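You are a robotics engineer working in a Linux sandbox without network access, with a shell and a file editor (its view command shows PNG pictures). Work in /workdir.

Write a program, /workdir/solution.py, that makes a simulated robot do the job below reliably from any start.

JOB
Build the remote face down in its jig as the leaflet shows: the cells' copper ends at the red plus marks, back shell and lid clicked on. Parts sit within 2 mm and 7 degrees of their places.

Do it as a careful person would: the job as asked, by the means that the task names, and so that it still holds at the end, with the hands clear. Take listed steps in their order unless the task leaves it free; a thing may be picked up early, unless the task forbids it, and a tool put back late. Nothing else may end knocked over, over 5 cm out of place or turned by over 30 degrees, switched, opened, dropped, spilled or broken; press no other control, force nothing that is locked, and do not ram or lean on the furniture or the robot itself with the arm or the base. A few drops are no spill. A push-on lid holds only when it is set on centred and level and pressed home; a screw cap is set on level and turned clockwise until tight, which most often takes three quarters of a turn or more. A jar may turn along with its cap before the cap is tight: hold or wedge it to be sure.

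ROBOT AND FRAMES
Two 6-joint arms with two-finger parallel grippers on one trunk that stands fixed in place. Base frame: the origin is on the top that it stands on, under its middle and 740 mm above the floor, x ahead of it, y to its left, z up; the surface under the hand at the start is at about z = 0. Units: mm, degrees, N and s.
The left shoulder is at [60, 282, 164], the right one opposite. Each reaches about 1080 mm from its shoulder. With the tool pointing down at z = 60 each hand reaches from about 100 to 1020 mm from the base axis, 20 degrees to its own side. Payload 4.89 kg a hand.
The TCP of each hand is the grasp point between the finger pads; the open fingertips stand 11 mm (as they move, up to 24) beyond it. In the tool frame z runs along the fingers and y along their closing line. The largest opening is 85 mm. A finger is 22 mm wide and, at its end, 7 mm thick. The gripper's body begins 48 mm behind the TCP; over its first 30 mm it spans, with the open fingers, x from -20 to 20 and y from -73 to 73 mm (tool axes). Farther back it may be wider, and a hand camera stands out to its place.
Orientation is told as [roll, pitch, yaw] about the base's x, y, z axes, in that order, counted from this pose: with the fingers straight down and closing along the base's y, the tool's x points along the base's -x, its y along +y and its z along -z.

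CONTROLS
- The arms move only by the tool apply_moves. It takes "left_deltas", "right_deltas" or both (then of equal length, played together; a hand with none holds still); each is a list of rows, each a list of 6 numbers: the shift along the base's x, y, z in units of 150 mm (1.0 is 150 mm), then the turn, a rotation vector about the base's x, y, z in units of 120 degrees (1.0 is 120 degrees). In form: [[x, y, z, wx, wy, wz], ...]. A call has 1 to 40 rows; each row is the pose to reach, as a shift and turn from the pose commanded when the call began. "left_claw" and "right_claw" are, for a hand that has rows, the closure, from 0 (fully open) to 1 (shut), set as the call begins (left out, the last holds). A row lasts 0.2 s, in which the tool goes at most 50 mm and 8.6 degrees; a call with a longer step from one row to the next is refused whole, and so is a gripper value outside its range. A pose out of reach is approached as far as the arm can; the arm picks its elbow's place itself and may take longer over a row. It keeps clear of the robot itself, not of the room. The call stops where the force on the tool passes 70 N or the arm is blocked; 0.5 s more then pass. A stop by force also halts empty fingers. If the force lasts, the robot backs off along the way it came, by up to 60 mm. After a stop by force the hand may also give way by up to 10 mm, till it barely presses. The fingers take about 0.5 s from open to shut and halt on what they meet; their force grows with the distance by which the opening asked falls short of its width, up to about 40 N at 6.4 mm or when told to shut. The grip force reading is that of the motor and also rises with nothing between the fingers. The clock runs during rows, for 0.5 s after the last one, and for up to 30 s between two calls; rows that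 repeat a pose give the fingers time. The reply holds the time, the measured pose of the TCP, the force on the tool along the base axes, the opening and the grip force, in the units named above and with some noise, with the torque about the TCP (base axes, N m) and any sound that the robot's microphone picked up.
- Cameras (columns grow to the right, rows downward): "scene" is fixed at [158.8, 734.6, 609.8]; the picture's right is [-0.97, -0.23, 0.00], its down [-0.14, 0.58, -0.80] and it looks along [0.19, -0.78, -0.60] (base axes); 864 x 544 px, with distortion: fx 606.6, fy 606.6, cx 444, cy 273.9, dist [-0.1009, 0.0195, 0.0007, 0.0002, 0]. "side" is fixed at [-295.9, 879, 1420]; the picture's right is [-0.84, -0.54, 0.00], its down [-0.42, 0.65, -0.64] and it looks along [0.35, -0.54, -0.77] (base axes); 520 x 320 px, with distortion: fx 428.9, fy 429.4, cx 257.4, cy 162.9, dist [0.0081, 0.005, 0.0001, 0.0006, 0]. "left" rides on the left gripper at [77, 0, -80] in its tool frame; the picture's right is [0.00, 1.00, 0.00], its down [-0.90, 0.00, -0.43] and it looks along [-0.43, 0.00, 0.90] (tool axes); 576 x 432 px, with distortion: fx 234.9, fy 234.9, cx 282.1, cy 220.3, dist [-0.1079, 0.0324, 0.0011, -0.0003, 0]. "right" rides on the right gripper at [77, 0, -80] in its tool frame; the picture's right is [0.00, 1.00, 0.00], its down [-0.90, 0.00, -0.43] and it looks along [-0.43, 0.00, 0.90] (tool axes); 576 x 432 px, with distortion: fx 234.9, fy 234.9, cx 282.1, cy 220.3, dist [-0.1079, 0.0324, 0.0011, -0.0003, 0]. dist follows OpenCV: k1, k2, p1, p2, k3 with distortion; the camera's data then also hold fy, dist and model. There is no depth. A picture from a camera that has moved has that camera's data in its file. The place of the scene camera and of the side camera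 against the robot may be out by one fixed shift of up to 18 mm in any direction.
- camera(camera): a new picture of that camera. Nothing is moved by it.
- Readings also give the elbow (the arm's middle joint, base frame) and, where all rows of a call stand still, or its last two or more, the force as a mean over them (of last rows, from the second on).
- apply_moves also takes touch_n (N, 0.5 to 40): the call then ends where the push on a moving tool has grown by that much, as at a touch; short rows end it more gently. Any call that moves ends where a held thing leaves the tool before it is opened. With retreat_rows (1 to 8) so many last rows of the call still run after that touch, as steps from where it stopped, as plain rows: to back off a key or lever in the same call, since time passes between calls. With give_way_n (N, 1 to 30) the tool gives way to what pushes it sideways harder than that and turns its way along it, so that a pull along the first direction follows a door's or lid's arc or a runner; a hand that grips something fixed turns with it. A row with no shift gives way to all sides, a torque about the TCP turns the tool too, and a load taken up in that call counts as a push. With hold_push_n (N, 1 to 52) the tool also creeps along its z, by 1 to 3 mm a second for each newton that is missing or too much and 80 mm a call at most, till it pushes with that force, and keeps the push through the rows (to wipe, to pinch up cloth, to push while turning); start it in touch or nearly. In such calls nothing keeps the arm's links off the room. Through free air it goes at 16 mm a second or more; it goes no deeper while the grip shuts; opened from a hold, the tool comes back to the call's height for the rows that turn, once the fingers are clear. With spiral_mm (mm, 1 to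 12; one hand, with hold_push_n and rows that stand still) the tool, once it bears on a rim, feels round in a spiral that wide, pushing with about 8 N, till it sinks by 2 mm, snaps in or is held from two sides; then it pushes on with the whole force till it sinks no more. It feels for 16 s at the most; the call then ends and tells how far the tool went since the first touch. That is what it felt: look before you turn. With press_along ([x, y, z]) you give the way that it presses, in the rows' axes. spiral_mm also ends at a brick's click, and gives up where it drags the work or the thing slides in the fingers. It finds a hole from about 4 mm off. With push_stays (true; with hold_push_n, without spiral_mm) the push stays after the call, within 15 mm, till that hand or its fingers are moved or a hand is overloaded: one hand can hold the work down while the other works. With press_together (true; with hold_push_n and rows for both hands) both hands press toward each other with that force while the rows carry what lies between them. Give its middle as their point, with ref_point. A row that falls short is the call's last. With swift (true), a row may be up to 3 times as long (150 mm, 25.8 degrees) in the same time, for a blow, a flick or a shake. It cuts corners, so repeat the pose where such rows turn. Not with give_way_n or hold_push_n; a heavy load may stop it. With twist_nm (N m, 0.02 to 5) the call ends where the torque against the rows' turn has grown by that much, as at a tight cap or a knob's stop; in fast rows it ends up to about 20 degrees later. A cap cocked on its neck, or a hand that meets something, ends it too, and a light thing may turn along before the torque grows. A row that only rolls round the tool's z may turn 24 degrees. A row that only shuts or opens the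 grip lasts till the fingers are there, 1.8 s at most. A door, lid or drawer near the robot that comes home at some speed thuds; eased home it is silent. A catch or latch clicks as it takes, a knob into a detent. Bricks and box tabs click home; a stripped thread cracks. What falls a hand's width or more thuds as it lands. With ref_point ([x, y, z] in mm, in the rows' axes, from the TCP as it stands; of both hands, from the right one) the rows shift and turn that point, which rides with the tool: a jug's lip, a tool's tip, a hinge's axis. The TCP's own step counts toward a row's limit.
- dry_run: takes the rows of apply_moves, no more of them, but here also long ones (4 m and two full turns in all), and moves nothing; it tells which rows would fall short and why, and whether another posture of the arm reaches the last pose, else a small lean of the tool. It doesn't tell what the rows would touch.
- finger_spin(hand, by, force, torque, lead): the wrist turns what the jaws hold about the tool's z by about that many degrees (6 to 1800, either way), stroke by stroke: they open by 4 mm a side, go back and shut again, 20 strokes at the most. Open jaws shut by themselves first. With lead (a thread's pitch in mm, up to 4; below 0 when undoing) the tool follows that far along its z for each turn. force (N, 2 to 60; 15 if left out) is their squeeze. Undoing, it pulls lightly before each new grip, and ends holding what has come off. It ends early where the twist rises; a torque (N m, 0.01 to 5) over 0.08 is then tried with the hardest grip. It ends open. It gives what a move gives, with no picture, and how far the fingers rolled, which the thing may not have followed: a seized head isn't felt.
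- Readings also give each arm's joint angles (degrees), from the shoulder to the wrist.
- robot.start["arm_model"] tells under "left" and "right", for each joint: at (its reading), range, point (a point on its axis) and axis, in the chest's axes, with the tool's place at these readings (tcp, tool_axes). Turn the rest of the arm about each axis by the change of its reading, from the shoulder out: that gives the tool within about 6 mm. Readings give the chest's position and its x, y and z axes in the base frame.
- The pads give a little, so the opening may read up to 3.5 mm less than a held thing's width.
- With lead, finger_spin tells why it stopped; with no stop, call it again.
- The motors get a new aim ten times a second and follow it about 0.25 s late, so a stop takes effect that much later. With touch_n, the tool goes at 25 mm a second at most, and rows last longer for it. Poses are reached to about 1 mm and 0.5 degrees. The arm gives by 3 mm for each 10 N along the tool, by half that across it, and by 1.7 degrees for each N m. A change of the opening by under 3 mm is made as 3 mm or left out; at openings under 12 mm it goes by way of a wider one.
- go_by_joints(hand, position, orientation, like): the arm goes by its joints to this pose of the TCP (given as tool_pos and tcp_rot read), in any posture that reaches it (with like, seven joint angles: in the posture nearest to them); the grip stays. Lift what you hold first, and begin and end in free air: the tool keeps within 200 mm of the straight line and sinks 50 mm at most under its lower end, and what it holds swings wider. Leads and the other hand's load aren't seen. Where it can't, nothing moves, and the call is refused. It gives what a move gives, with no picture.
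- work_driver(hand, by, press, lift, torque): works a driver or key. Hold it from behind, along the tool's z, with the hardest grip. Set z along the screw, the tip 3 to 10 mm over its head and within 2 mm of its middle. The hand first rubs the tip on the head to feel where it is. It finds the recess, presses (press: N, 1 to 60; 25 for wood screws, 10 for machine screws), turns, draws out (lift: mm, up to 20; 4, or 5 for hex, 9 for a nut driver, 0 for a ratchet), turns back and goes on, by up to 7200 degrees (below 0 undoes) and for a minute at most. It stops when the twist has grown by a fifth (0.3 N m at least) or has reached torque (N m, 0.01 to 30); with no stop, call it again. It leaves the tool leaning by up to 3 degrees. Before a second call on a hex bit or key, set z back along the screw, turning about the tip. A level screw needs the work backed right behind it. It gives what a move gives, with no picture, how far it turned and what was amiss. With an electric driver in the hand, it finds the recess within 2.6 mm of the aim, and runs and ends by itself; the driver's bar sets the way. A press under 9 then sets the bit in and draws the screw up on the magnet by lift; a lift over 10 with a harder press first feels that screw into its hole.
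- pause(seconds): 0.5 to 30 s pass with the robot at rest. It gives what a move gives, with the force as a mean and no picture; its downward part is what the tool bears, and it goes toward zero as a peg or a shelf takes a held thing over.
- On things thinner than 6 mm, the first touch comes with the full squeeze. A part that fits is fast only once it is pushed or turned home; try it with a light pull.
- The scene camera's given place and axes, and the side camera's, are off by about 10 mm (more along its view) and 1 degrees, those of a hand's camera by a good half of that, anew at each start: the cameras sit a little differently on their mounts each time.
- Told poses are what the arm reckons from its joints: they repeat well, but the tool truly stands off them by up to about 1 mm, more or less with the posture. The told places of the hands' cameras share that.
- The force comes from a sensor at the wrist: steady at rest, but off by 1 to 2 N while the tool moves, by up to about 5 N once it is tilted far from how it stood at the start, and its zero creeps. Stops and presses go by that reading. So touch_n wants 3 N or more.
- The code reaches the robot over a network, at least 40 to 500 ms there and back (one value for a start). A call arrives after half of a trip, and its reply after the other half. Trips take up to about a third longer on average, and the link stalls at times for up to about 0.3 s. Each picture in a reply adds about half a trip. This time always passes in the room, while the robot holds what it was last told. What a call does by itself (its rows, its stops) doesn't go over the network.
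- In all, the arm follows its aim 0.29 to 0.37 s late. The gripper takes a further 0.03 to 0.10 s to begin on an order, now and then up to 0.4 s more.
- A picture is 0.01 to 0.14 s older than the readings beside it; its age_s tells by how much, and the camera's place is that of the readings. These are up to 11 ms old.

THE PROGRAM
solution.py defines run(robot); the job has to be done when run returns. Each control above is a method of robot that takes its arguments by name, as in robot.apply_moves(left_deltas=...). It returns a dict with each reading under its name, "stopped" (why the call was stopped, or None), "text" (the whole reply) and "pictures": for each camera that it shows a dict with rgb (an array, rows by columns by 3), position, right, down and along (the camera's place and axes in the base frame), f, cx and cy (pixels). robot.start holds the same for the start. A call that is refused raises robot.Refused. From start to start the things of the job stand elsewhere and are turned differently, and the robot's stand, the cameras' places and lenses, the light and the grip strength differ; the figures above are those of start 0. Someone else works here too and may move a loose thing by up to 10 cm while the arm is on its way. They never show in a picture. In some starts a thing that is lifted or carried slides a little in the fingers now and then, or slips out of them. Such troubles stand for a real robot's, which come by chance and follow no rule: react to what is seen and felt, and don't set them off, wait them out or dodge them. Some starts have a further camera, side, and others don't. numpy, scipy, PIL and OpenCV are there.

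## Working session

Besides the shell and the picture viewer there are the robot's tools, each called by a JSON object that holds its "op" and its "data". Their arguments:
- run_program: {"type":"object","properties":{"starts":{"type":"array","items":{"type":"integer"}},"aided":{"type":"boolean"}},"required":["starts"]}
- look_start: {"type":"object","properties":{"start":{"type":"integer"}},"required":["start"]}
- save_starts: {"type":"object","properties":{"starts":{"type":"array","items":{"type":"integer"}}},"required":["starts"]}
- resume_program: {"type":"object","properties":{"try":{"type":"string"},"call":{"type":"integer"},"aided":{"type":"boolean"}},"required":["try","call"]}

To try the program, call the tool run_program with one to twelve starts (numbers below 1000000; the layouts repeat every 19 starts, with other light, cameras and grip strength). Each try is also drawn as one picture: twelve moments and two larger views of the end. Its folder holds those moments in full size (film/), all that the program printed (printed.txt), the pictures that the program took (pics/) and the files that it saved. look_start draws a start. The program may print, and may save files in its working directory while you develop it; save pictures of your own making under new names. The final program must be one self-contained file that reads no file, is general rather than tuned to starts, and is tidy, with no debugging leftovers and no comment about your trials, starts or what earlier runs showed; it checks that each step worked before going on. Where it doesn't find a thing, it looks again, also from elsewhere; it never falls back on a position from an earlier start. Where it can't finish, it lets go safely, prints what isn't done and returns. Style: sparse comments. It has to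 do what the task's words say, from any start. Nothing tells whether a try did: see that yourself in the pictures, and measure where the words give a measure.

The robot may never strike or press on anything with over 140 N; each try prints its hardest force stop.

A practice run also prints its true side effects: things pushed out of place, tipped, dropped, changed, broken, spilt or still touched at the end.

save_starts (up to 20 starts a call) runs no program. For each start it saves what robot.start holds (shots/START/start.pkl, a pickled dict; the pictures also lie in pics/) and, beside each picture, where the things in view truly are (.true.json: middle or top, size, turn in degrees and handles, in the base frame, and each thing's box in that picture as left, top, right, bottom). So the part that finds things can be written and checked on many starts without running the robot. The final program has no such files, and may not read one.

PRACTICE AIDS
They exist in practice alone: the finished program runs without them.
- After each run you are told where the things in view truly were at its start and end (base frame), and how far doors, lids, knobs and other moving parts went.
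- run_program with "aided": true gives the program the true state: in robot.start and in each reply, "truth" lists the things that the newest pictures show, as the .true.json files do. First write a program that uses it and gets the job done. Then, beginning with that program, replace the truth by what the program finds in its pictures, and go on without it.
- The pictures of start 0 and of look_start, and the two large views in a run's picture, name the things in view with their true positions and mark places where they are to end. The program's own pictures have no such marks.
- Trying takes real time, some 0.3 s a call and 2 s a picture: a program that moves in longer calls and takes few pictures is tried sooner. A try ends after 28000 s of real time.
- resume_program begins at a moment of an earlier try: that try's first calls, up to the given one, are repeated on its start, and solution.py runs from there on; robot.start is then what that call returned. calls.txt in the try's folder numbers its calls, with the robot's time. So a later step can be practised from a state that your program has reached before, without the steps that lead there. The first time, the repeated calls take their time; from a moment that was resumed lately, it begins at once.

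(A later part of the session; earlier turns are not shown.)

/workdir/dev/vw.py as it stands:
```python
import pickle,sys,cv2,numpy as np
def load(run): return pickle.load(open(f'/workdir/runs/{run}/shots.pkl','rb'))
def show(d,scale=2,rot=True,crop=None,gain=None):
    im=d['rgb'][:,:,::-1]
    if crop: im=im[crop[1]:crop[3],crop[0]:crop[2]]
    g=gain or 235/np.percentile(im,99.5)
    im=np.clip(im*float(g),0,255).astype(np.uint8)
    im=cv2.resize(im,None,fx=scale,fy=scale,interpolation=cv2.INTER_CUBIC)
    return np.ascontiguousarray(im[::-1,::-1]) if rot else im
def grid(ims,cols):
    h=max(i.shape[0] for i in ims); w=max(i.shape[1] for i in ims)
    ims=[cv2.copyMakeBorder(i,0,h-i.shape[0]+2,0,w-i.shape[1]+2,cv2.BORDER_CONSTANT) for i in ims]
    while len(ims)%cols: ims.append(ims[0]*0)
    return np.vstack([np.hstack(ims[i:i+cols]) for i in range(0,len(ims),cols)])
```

```bash
cd /workdir/dev && cat ba.py m_jig.py m_back.py; python - <<'E'
from vw import *
S=load('005_start0'); print([(i,s['tag'],s['cam'][0]) for i,s in enumerate(S)]); print(S[0].keys())
E
```

```text
from geo0 import *
from scipy.optimize import least_squares
from scipy.ndimage import map_coordinates, gaussian_filter1d
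def rect(u0,u1,v0,v1,z,m=0.5):
    return [([u0+m,v0,z],[u1-m,v0,z]),([u0+m,v1,z],[u1-m,v1,z]),([u0,v0+m,z],[u0,v1-m,z]),([u1,v0+m,z],[u1,v1-m,z])]
def boxe(u0,u1,v0,v1,z0,z1,m=0.5,bottom=True):
    e=rect(u0,u1,v0,v1,z1,m)+[([u,v,z0+m],[u,v,z1-m]) for u in (u0,u1) for v in (v0,v1)]
    return e+(rect(u0,u1,v0,v1,z0,m) if bottom else [])
def circ(u,v,z,r,n=12):
    a=np.arange(n)*2*np.pi/n;d=0.05
    return [([u+r*np.cos(t-d),v+r*np.sin(t-d),z],[u+r*np.cos(t+d),v+r*np.sin(t+d),z]) for t in a]
def mir(es,su=(1,),sv=(1,-1)):
    return [(np.array(a)*[i,j,1],np.array(b)*[i,j,1]) for a,b in es for i in su for j in sv]
def mirb(bs,su=(1,),sv=(1,-1)):
    return [sorted([b[0]*i,b[1]*i])+sorted([b[2]*j,b[3]*j])+list(b[4:]) for b in bs for i in su for j in sv]
def hidden(P,C,boxes,eps=0.25):
    if not len(boxes): return np.zeros(len(P),bool)
    B=np.array(boxes,float);lo=B[:,0::2]+eps;hi=B[:,1::2]-eps
    d=(C-P)[:,None,:]+1e-9
    t0=(lo-P[:,None])/d;t1=(hi-P[:,None])/d
    a=np.minimum(t0,t1).max(2);b=np.maximum(t0,t1).min(2)
    return ((b>np.maximum(a,0))&(a<1)).any(1)
FING=mirb([[-14,14,40,62,-45,14],[-25,25,40,80,-60,-15]])
def sampler(es,ds=1.5):
    idx=[];t=[]
    for i,(a,b) in enumerate(es):
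        n=max(1,int(np.linalg.norm(np.array(a)-b)/ds));idx+=[i]*n;t+=list((np.arange(n)+.5)/n)
    return np.array(idx),np.array(t)[:,None]
def pts(es,idx,t):
    E=np.array(es,float);a=E[idx,0];b=E[idx,1];d=b-a
    return a+t*d,d/np.linalg.norm(d,axis=1)[:,None]
def measure(s,Tc,To,P,D,boxes,r,fing=True):
    W=app(To,P);q=proj(s,Tc,W);tq=proj(s,Tc,app(To,P+D*.1))-q
    ln=np.linalg.norm(tq,axis=1);tq/=ln[:,None]+1e-9;n=tq[:,::-1]*[1,-1]
    Q=(W-Tc[:3,3])@Tc[:3,:3]
    ok=(q[:,0]>12)&(q[:,0]<564)&(q[:,1]>12)&(q[:,1]<420)&(Q[:,2]>30)&(ln>0.04)&(np.hypot(Q[:,0],Q[:,1])<1.5*Q[:,2])
    ok&=~hidden(P,app(np.linalg.inv(To),Tc[:3,3]),boxes)
    Ti=np.linalg.inv(toolT(s))
    if fing: ok&=~hidden(app(Ti,W),app(Ti,Tc[:3,3]),FING)
    i=np.nonzero(ok)[0]
    o=np.arange(-r-1,r+1.01,0.25)
    img=s.setdefault('f32',s['rgb'].astype(np.float32))
    if not len(i): return i,q[i],n[i],q[i,0]
    prof=0
    for k in (-1,0,1):
        X=(q[i,None]+n[i,None]*o[None,:,None]+k*tq[i,None]).astype(np.float32)
        prof=prof+cv2.remap(img,X[...,0],X[...,1],cv2.INTER_CUBIC)/3
    g=np.linalg.norm(gaussian_filter1d(prof,2.0,axis=1,order=1,mode='nearest'),axis=2)*4
    pk=(g[:,1:-1]>=g[:,:-2])&(g[:,1:-1]>g[:,2:])&(abs(o[1:-1])<=r)
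    sc=np.where(pk,g[:,1:-1]*np.exp(-.5*(o[1:-1]/(r*.6))**2),0)
    j=sc.argmax(1)+1;a=np.arange(len(i))
    y0,y1,y2=g[a,j-1],g[a,j],g[a,j+1]
    off=o[j]+.25*.5*(y0-y2)/np.minimum(y0-2*y1+y2,-1e-6)
    k=(sc.max(1)>0)&(y1>5)
    return i[k],(q[i]+n[i]*off[:,None])[k],n[i][k],np.minimum(y1[k]/20,1)
def draw(s,Tc,To,geo,k=4,crop=None,gain=None):
    es,boxes=geo;idx,t=sampler(es,.5);P,D=pts(es,idx,t)
    ok=~hidden(P,app(np.linalg.inv(To),Tc[:3,3]),boxes)
    im=show(s,k,rot=False,crop=crop,gain=gain);q=(proj(s,Tc,app(To,P[ok]))-(crop[:2] if crop else 0)+.5)*k-.5
    for x,y in q:
        if 0<=x<im.shape[1]-1 and 0<=y<im.shape[0]-1: im[int(y+.5),int(x+.5)]=(0,255,255) if im[int(y),int(x)].mean()<150 else (0,0,255)
    return np.ascontiguousarray(im[::-1,::-1])
def ba(views,geo,par,free,X,pose,radii,fitX=True,fitpose=(0,1,2,5),perview=0.,base=camT,ds=1.5,fing=True):
    par=dict(par);X=np.array(X,float);dp=np.zeros(6);dv=np.zeros((len(views),6));fitpose=list(fitpose)
    idx,t=sampler(geo(par)[0],ds);Cs=[base(s) for s in views]
    for r in radii:
        es,boxes=geo(par);P,D=pts(es,idx,t)
        M=[measure(s,C@Tv(X)@Tv(d),pose@Tv(dp),P,D,boxes,r,fing) for s,C,d in zip(views,Cs,dv)]
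        for it in range(3):
            def res(x,dv):
                p=dict(par);p.update(zip(free,x[:len(free)]));P,_=pts(geo(p)[0],idx,t)
                d=np.zeros(6);d[fitpose]=x[len(free):len(free)+len(fitpose)];W=app(pose@Tv(d),P)
                TX=Tv(x[-6:] if fitX else X)
                return np.concatenate([((proj(s,C@TX@Tv(e),W[m[0]])-m[1])*m[2]).sum(1) for s,C,m,e in zip(views,Cs,M,dv)])
            x=np.r_[[par[k] for k in free],dp[fitpose],X if fitX else []]
            r0=res(x,dv);w=np.concatenate([m[3] for m in M])/(1+(r0/max(.35,r*.25))**2)
            J=np.array([(res(x+1e-3*e,dv)-r0)*1e3 for e in np.eye(len(x))]).T
            pri=np.ones(len(x))*.5;g0=np.zeros(len(x))
            if perview:
                vi=np.concatenate([np.full(len(m[0]),i) for i,m in enumerate(M)]);Jv=np.zeros((len(r0),len(views),6))
                for a in range(6): Jv[np.arange(len(r0)),vi,a]=(res(x,dv+1e-3*np.eye(6)[a])-r0)*1e3
                J=np.c_[J,Jv.reshape(len(r0),-1)];pv=np.tile(np.r_[[1/perview**2]*3,[1/(perview*.2)**2]*3],len(views))
                pri=np.r_[pri,pv];g0=np.r_[g0,pv*dv.ravel()]
            st=-np.linalg.solve(J.T@(J*w[:,None])+np.diag(pri),J.T@(w*r0)+g0)
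            x=x+st[:len(x)]
            if perview: dv=dv+st[len(x):].reshape(-1,6)
            par.update(zip(free,x[:len(free)]));dp[fitpose]=x[len(free):len(free)+len(fitpose)]
            if fitX: X=x[-6:]
    print('n',len(r0),'med',np.median(abs(r0)).round(3),'X',X,'pose',(pose@Tv(dp))[:3,3],Rot.from_matrix((pose@Tv(dp))[:3,:3]).as_euler('xyz',degrees=True))
    print({k:round(float(par[k]),2) for k in free})
    return par,X,pose@Tv(dp),dv
def grads(s):
    if 'gx' not in s:
        f=cv2.GaussianBlur(s['rgb'].astype(np.float32),(0,0),0.5)
        f=cv2.resize(f,None,fx=3,fy=3,interpolation=cv2.INTER_CUBIC)
        s['gx']=cv2.Sobel(f,cv2.CV_32F,1,0);s['gy']=cv2.Sobel(f,cv2.CV_32F,0,1)
    return s['gx'],s['gy']
def section(V,Cs,To,axis,along,ar,br,k=20,n=8,cap=60.,step=1):
    """edges parallel to `axis`, back-projected on the plane of the other two axes"""
    ax=[i for i in range(3) if i!=axis]
    a=np.arange(ar[0]*k,ar[1]*k+1)/k;b=np.arange(br[1]*k,br[0]*k-1,-1)/k;A,B=np.meshgrid(a,b);acc=0
    for s,C in zip(V,Cs):
        gx,gy=grads(s);g=0
        for t in np.linspace(along[0],along[1],n):
            P=np.zeros(A.shape+(3,));P[...,ax[0]]=A;P[...,ax[1]]=B;P[...,axis]=t
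            q=proj(s,C,app(To,P));c=P.mean((0,1));d=proj(s,C,app(To,c+np.eye(3)[axis]*.1))-proj(s,C,app(To,c));w=min(1,np.linalg.norm(d)/.1);d/=np.linalg.norm(d)
            q=((q+.5)*3-.5).astype(np.float32)
            g=g+w*(cv2.remap(gx,q[...,0],q[...,1],cv2.INTER_LINEAR)*d[1]-cv2.remap(gy,q[...,0],q[...,1],cv2.INTER_LINEAR)*d[0])/n
        g=np.linalg.norm(g,axis=2);r=np.maximum(g-cv2.GaussianBlur(g,(0,0),k*.3),0)
        acc=acc+np.tanh(r/(cap*.1))
    im=cv2.applyColorMap((255*(acc/acc.max())**2).astype(np.uint8),cv2.COLORMAP_INFERNO)
    for u in range(int(np.ceil(ar[0])),int(ar[1])+1):
        for v in range(int(np.ceil(br[0])),int(br[1])+1):
            cv2.circle(im,(int((u-ar[0])*k),int((br[1]-v)*k)),2 if u%5==0 and v%5==0 else 0,(255,255,0),-1)
        if u%5==0: cv2.putText(im,str(u),(int((u-ar[0])*k)-8,12),0,0.45,(255,255,255),1)
    for v in range(int(np.ceil(br[0])),int(br[1])+1):
        if v%5==0: cv2.putText(im,str(v),(0,int((br[1]-v)*k)+4),0,0.45,(255,255,255),1)
    from scipy.ndimage import maximum_filter
    pk=np.argwhere((acc==maximum_filter(acc,int(k*.8)))&(acc>.55*acc.max()))
    if 0: print(pk)
    return im
from ba import *
P0=dict(bu0=61,bu1=83.5,bv0=13,bv1=32,bz=13.5,pz=5,pu=96,pv=32,ku=-31,kp=12.6,kq=12.5,ka=3.65,kb=5,fz=11,bc=9,ba=4.5,bb=11.3,du=45.5,da=15.4,db=14.5,sz=15.5,su=76.4,sv=25,s0=9)
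def geo(p):
    g=type('g',(),p);E=[];B=[]
    E+=mir([([g.bu0+.5,g.bv1,g.bz],[g.bu1-.5,g.bv1,g.bz]),([g.bu1,g.bv0+.5,g.bz],[g.bu1,g.bv1-.5,g.bz]),([g.bu0,26,g.bz],[g.bu0,g.bv1-.5,g.bz]),([77.5,g.bv0,g.bz],[g.bu1-.5,g.bv0,g.bz]),
      ([g.bu1,g.bv0+.5,g.pz],[g.bu1,g.bv1-.5,g.pz]),([g.bu0,26,g.pz],[g.bu0,g.bv1-.5,g.pz]),([g.bu0,g.bv1,g.pz+.5],[g.bu0,g.bv1,g.bz-.5]),([g.bu1,g.bv1,g.pz+.5],[g.bu1,g.bv1,g.bz-.5]),([g.bu1,g.bv0,g.pz+.5],[g.bu1,g.bv0,g.bz-.5])],(1,-1))
    B+=mirb([[g.bu0,g.bu1,25.3,g.bv1,g.pz,g.bz],[76.8,g.bu1,g.bv0,g.bv1,g.pz,g.bz]],(1,-1))
    E+=rect(-g.pu,g.pu,-g.pv,g.pv,g.pz); B+=[[-g.pu,g.pu,-g.pv,g.pv,0,g.pz]]
    for i in range(4):
        for j in range(3):
            u=g.ku+(i-1.5)*g.kp;v=(j-1)*g.kq;E+=rect(u-g.ka,u+g.ka,v-g.kb,v+g.kb,g.fz,2)
    E+=rect(g.bc-g.ba,g.bc+g.ba,-g.bb,g.bb,g.fz,2)+rect(g.du-g.da,g.du+g.da,-g.db,g.db,g.fz,2)
    B+=[[-76.4,76.4,-25,25,9,g.fz]]+mirb([[-76.4,76.4,23,25,9,17],[74.4,76.4,8,25,9,17],[-76.4,-74.4,0,25,9,17],[25,65.5,17.3,19,9,13],[25,27,-1,19,9,13],[64,65.5,-1,19,9,13]])
    return E,B
if __name__=='__main__':
    S=load('005_start0');V=[s for s in S if s['tag'].startswith('jig')]
    J=Txyz(278,-45,0,-90)
    V0=[s for s in V if s['tag'].endswith(' 0 0')]
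    par,X,J,_=ba(V0,geo,P0,[],[-7.5,2,10,0,0,0],J,[5,4,3,2],fitpose=[])
    par,X,J,_=ba(V,geo,P0,[],X,J,[8,8,6,6,4,3],fitpose=[0,1,5])
    fr=[k for k in P0 if k[0]!='s']
    par,X,J,_=ba(V,geo,P0,fr,X,J,[4,3,3,2,2,1.5],fitpose=[0,1,5])
    par,X,J,dv=ba(V,geo,par,fr,X,J,[2,1.5,1.5],fitpose=[0,1,5],perview=.1)
    print(dv.std(0));print(dv[::3])
    pickle.dump((par,X,J,dv),open('jig.pkl','wb'))
    cv2.imwrite('../tmp/a.png',grid([draw(V[i],camT(V[i])@Tv(X)@Tv(dv[i]),J,geo(par),3,(130,140,430,300)) for i in (7,3,23,18)],2))
from ba import *
P0=dict(L=76.4,W=25,H=21.5,u0=-16.5,h=12.5,fz=7,pu1=-36,pu2=-53,pv=8.3,nv=8.3,nz=7,z0=0)
def plus(u,v,z,a=2.9,b=.6):
    return [([u+i*1.2,v+j*b,z],[u+i*a,v+j*b,z]) for i in (1,-1) for j in (1,-1)]+[([u+j*b,v+i*1.2,z],[u+j*b,v+i*a,z]) for i in (1,-1) for j in (1,-1)]
def geo(p):
    g=type('g',(),p);E=[];B=[]
    E+=rect(g.u0,g.L,-g.W,g.W,g.H)+mir([([-g.L+1,g.W,g.h],[g.u0-1,g.W,g.h]),([-g.L,0,g.h],[-g.L,g.W-1,g.h]),([-g.L+1,g.W,g.z0],[g.L-1,g.W,g.z0]),([-g.L,0,g.z0],[-g.L,g.W-1,g.z0]),([g.L,9,g.z0],[g.L,g.W-1,g.z0]),
       ([g.L,g.W,1],[g.L,g.W,g.H-1]),([-g.L,g.W,1],[-g.L,g.W,g.h-1]),([g.u0,g.W,g.h+1],[g.u0,g.W,g.H-1]),([g.L,g.nv,1],[g.L,g.nv,g.nz-1]),([g.L,0,g.nz],[g.L,g.nv-1,g.nz])])
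    E+=plus(g.pu1,g.pv,g.fz)+plus(g.pu2,-g.pv,g.fz)
    B+=[[g.u0,g.L,-g.W,g.W,0,g.H],[-g.L,0,-g.W,g.W,0,g.fz],[-g.L,-g.L+2,-g.W,g.W,0,g.h]]+mirb([[-g.L,0,g.W-2,g.W,0,g.h]])
    return E,B
if __name__=='__main__':
    S=load('005_start0');V=[s for s in S if s['tag'][:3] in('bay','top')]
    _,X,_,_=pickle.load(open('jig.pkl','rb'))
    J=Txyz(288,-298,8.8,-83)
    par,_,J,_=ba(V,geo,P0,list(P0)[:-1],X,J,[8,6,5,4,3,2,2],fitX=False,fitpose=[0,1,2,5])
    par,_,J,dv=ba(V,geo,par,list(P0)[:-1],X,J,[2,1.5,1.5],fitX=False,fitpose=[0,1,2,3,4,5],perview=.15)
    C=[camT(s)@Tv(X)@Tv(d) for s,d in zip(V,dv)]
    pickle.dump((par,J,C),open('back.pkl','wb'))
    ims=[ticks(ortho(V[i],C[i],J,(-80,-10),(-28,28),par['fz']+3,10),(-80,-10),(-28,28),10) for i in (6,10)]
    cv2.imwrite('../tmp/a.png',grid(ims+[draw(V[i],C[i],J,geo(par),3.5,(190,150,390,290)) for i in (3,17)],2))
[(0, 'jigA -90 0', 'r'), (1, 'jigA -90 25', 'r'), (2, 'jigA -90 50', 'r'), (3, 'jigA -45 50', 'r'), (4, 'jigA -45 25', 'r'), (5, 'jigA -45 0', 'r'), (6, 'jigA 0 0', 'r'), (7, 'jigA 0 25', 'r'), (8, 'jigA 0 50', 'r'), (9, 'jigA 45 50', 'r'), (10, 'jigA 45 25', 'r'), (11, 'jigA 45 0', 'r'), (12, 'jigA 90 0', 'r'), (13, 'jigA 90 25', 'r'), (14, 'jigA 90 50', 'r'), (15, 'jigB 90 0', 'r'), (16, 'jigB 90 25', 'r'), (17, 'jigB 90 50', 'r'), (18, 'jigB 45 50', 'r'), (19, 'jigB 45 25', 'r'), (20, 'jigB 45 0', 'r'), (21, 'jigB 0 0', 'r'), (22, 'jigB 0 25', 'r'), (23, 'jigB 0 50', 'r'), (24, 'jigB -45 50', 'r'), (25, 'jigB -45 25', 'r'), (26, 'jigB -45 0', 'r'), (27, 'jigB -90 0', 'r'), (28, 'jigB -90 25', 'r'), (29, 'jigB -90 50', 'r'), (30, 'plate -111 15', 'r'), (31, 'plate -111 40', 'r'), (32, 'plate -66 40', 'r'), (33, 'plate -66 15', 'r'), (34, 'plate 24 15', 'r'), (35, 'plate 24 40', 'r'), (36, 'plate 69 40', 'r'), (37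, 'plate 69 15', 'r'), (38, 'plate 114 15', 'r'), (39, 'plate 114 40', 'r'), (40, 'plate 159 40', 'r'), (41, 'plate 159 15', 'r'), (42, 'bay -83 0', 'r'), (43, 'bay -83 25', 'r'), (44, 'bay -83 50', 'r'), (45, 'bay -38 50', 'r'), (46, 'bay -38 25', 'r'), (47, 'bay -38 0', 'r'), (48, 'bay 7 0', 'r'), (49, 'bay 7 25', 'r'), (50, 'bay 52 25', 'r'), (51, 'bay 52 0', 'r'), (52, 'bay 97 0', 'r'), (53, 'bay 97 25', 'r'), (54, 'bay 97 50', 'r'), (55, 'bay 142 50', 'r'), (56, 'bay 142 25', 'r'), (57, 'bay 142 0', 'r'), (58, 'top 97 25', 'r'), (59, 'top 97 55', 'r'), (60, 'top 52 25', 'r'), (61, 'top 7 25', 'r'), (62, 'cell 7 10', 'r'), (63, 'cell 52 10', 'r'), (64, 'cell 97 10', 'r'), (65, 'lid 114 10', 'r'), (66, 'lid 114 55', 'r'), (67, 'lid 69 55', 'r'), (68, 'lid 69 10', 'r'), (69, 'lid 24 10', 'r'), (70, 'lid -21 10', 'r'), (71, 'lid -66 10', 'r'), (72, 'lid -66 55', 'r'), (73, 'win -94 15', 'l'), (74, 'win -94 45', 'l'), (75, 'win -49 45', 'l'), (76, 'win -49 15', 'l'), (77, 'win -4 15', 'l'), (78, 'win -4 45', 'l'), (79, 'win 41 45', 'l'), (80, 'win 41 15', 'l'), (81, 'win 86 15', 'l'), (82, 'win 86 45', 'l'), (83, 'pcb 79 0', 'l'), (84, 'pcb 79 25', 'l'), (85, 'pcb 79 55', 'l'), (86, 'pcb 34 55', 'l'), (87, 'pcb 34 25', 'l'), (88, 'pcb 34 0', 'l'), (89, 'pcb -11 0', 'l'), (90, 'pcb -11 25', 'l'), (91, 'pcb -56 25', 'l'), (92, 'pcb -56 0', 'l'), (93, 'pcb -101 0', 'l'), (94, 'pcb -101 25', 'l'), (95, 'pcb -101 55', 'l'), (96, 'disp -101 10', 'l'), (97, 'disp -101 55', 'l'), (98, 'disp -56 10', 'l'), (99, 'disp -11 10', 'l'), (100, 'disp 34 55', 'l'), (101, 'disp 34 10', 'l'), (102, 'mat 34 10', 'l'), (103, 'mat -56 10', 'l'), (104, 'mat -101 10', 'l'), (105, 'mat -146 55', 'l'), (106, 'btn -146 55', 'l')]
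dict_keys(['position', 'right', 'down', 'along', 'f', 'cx', 'cy', 'fy', 'dist', 'model', 'age_s', 'rgb', 'tag', 'cam', 'read'])
```

```bash
cd /workdir/dev && python - <<'E'
from vw import *
S=load('005_start0')
ims=[]
for i,w in ((7,150),(43,110),(84,130),(96,60),(102,60),(106,60),(69,70),(63,60),(33,40),(36,40),(76,40),(79,40)):
    cx,cy=282,220; k=int(round(500/(2*w)*100))/100
    im=show(S[i],k,crop=(cx-w,cy-int(w*.66),cx+w,cy+int(w*.66)))
    cv2.putText(im,S[i]['tag'],(3,14),0,0.5,(0,255,255),1); ims.append(im)
cv2.imwrite('../tmp/a.png',grid(ims,3))
E
```

```text
(no output)
```

View /workdir/tmp/a.png

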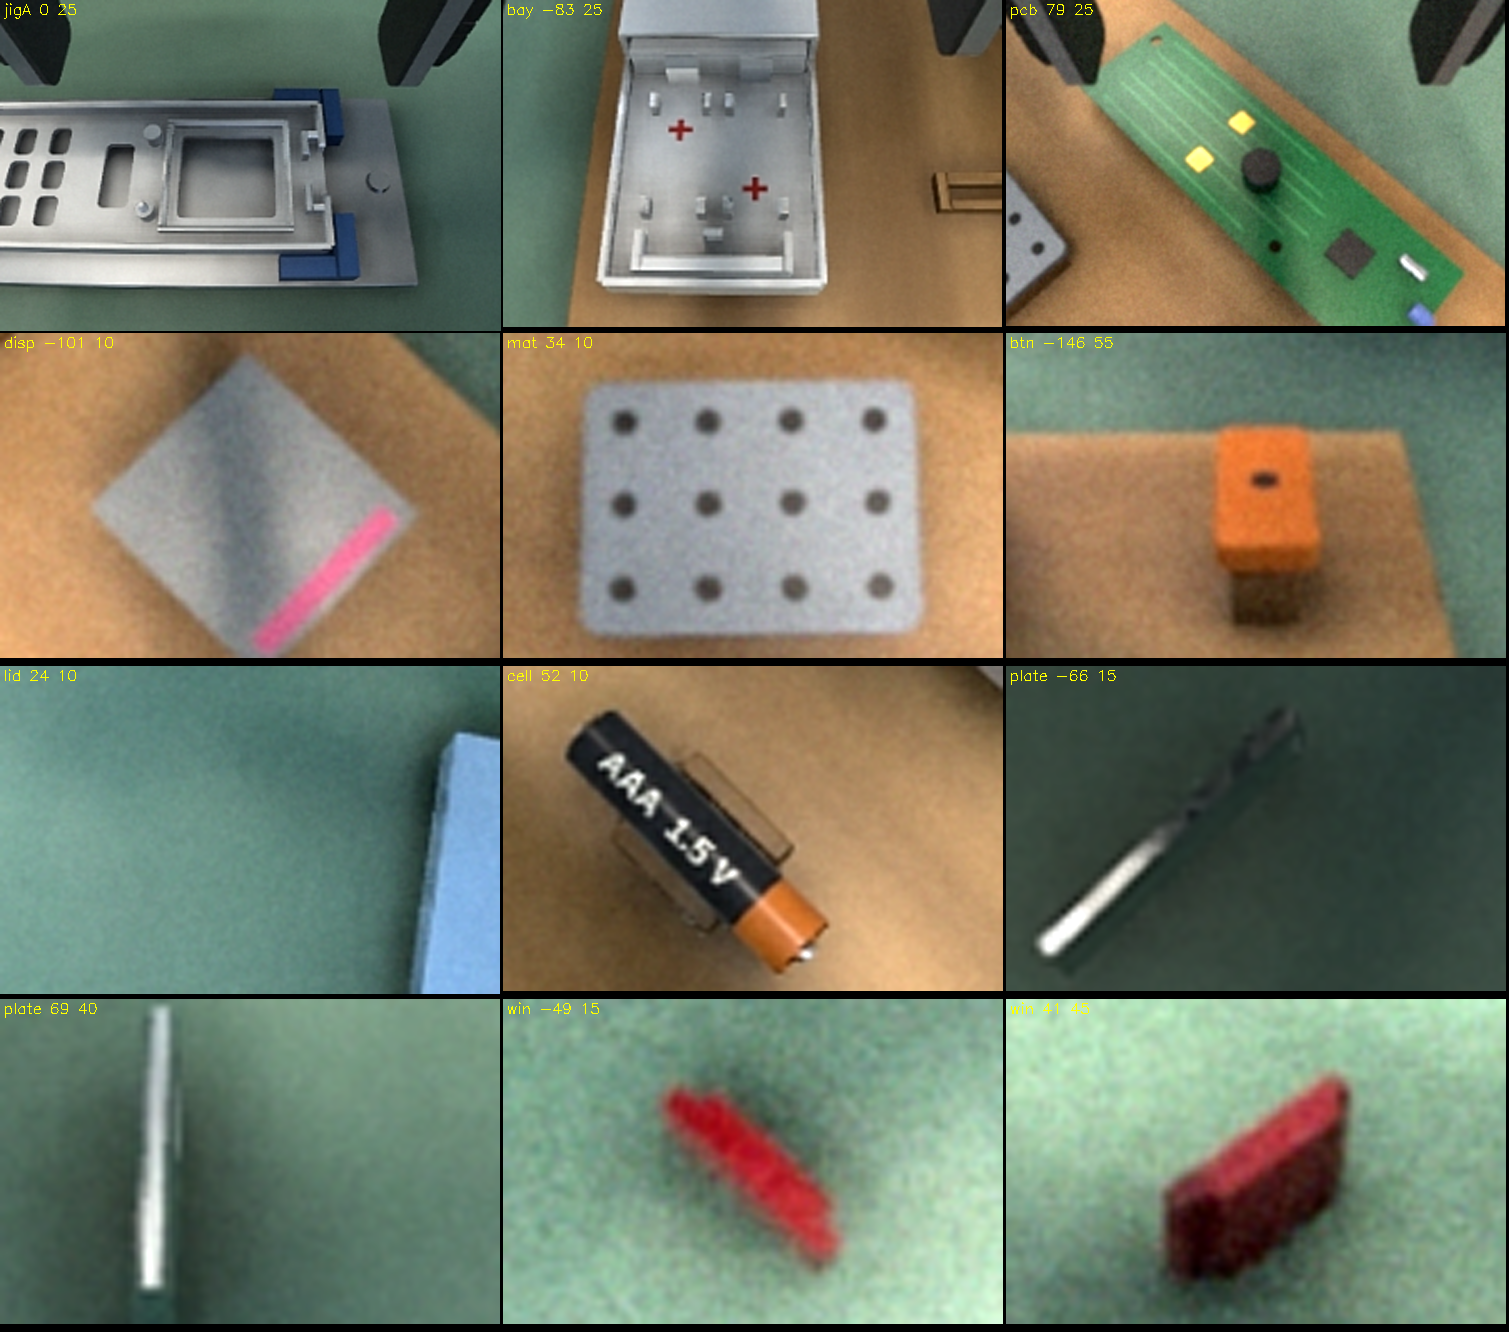

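```bash
cd /workdir/dev && cat t5.py | head -50; python - <<'E'
from vw import *
S=load('006_start0');print([(s['tag'],s['cam']) for s in S])
ims=[show(S[i],3,crop=(132,200,432,400)) for i in (0,4)]
cv2.imwrite('../tmp/a.png',grid(ims,2))
E
```

```text
from ba import *
S=load('006_start0');XR=np.array([-5.27,2.29,12.45,.03,-.89,-.08])
G=lambda p:type('g',(),p)
def geo(p):
    g=G(p);E=[]
    for sg,y in((1,g.y1),(-1,g.y2)):
        E+=mir([([g.x,y,g.z-30],[g.x,y,g.z-1.5]),([g.x,y+g.t,g.z-30],[g.x,y+g.t,g.z-1.5]),([g.x,y+1,g.z],[g.x,y+g.t-1,g.z]),([-g.xm,y,g.z-30],[-g.xm,y,g.z-3]),([-g.xm+3,y,g.z],[g.x-3,y,g.z])],sv=(sg,))
    return E,[[-g.xm,g.x,g.y1,g.y1+g.t,g.z-37,g.z],[-g.xm,g.x,-g.y2-g.t,-g.y2,g.z-37,g.z]]
ims=[]
import io,contextlib
for s in S[:10]:
    w=s['read']['right_gripper_width'];z=11+np.sqrt(57.15**2-(37.6-(85-w)/2)**2)-43
    s['rgb']=np.clip(s['rgb']*2.5,0,255).astype(np.uint8)
    with contextlib.redirect_stdout(io.StringIO()):
        par,_,_,_=ba([s],geo,dict(x=11,xm=11,y1=w/2,y2=w/2,t=7,z=z),['y1','y2','t','z']+(['x','xm'] if w>30 else []),XR,np.eye(4),[3,3,2,2,1.5],fitX=False,fitpose=[],base=lambda s:T_(CAM_R,CAM_P),fing=False,ds=1)
    print(w,round(z,2),{k:round(float(v),2) for k,v in par.items()},round(par['y1']+par['y2'],2))
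    if w>85 or 30<w<40 or 10<w<13:
        C=T_(CAM_R,CAM_P)@Tv(XR);q=proj(s,C,np.array([0,w/2,z-12])).astype(int);ims.append(draw(s,C,np.eye(4),geo(par),4,(q[0]-50,q[1]-45,q[0]+50,q[1]+55),gain=1.5))
S=load('005_start0');V=[s for s in S if s['tag'][:4]=='cell']+[s for s in S if s['tag'] in('bay 97 50','bay 142 50','bay 142 25','bay 97 25','bay -83 25','bay -83 50','bay -38 25')]
_,XR,_,_=pickle.load(open('jig.pkl','rb'))
J=Txyz(216.3,-332,0,-83.3);C=[camT(s)@Tv(XR) for s in V]
ims.append(section(V,C,J,0,(-7,7),(-12,12),(6,28),k=16))
for i in (0,1,3,4):
    q=proj(V[i],C[i],app(J,np.array([0,0,19.]))).astype(int);ims.append(show(V[i],4,crop=(q[0]-50,q[1]-40,q[0]+50,q[1]+40)))
cv2.imwrite('../tmp/a.png',grid(ims,4))
[('claw 0', 'right'), ('claw 0.2', 'right'), ('claw 0.4', 'right'), ('claw 0.55', 'right'), ('claw 0.7', 'right'), ('claw 0.8', 'right'), ('claw 0.85', 'right'), ('claw 0.9', 'right'), ('claw 0.95', 'right'), ('claw 1', 'right'), ('side 0', 'left'), ('side 0.6', 'left'), ('side 1', 'left'), ('front 0', 'left'), ('front 0.6', 'left'), ('front 1', 'left'), ('', 'scene'), ('', 'left')]
```

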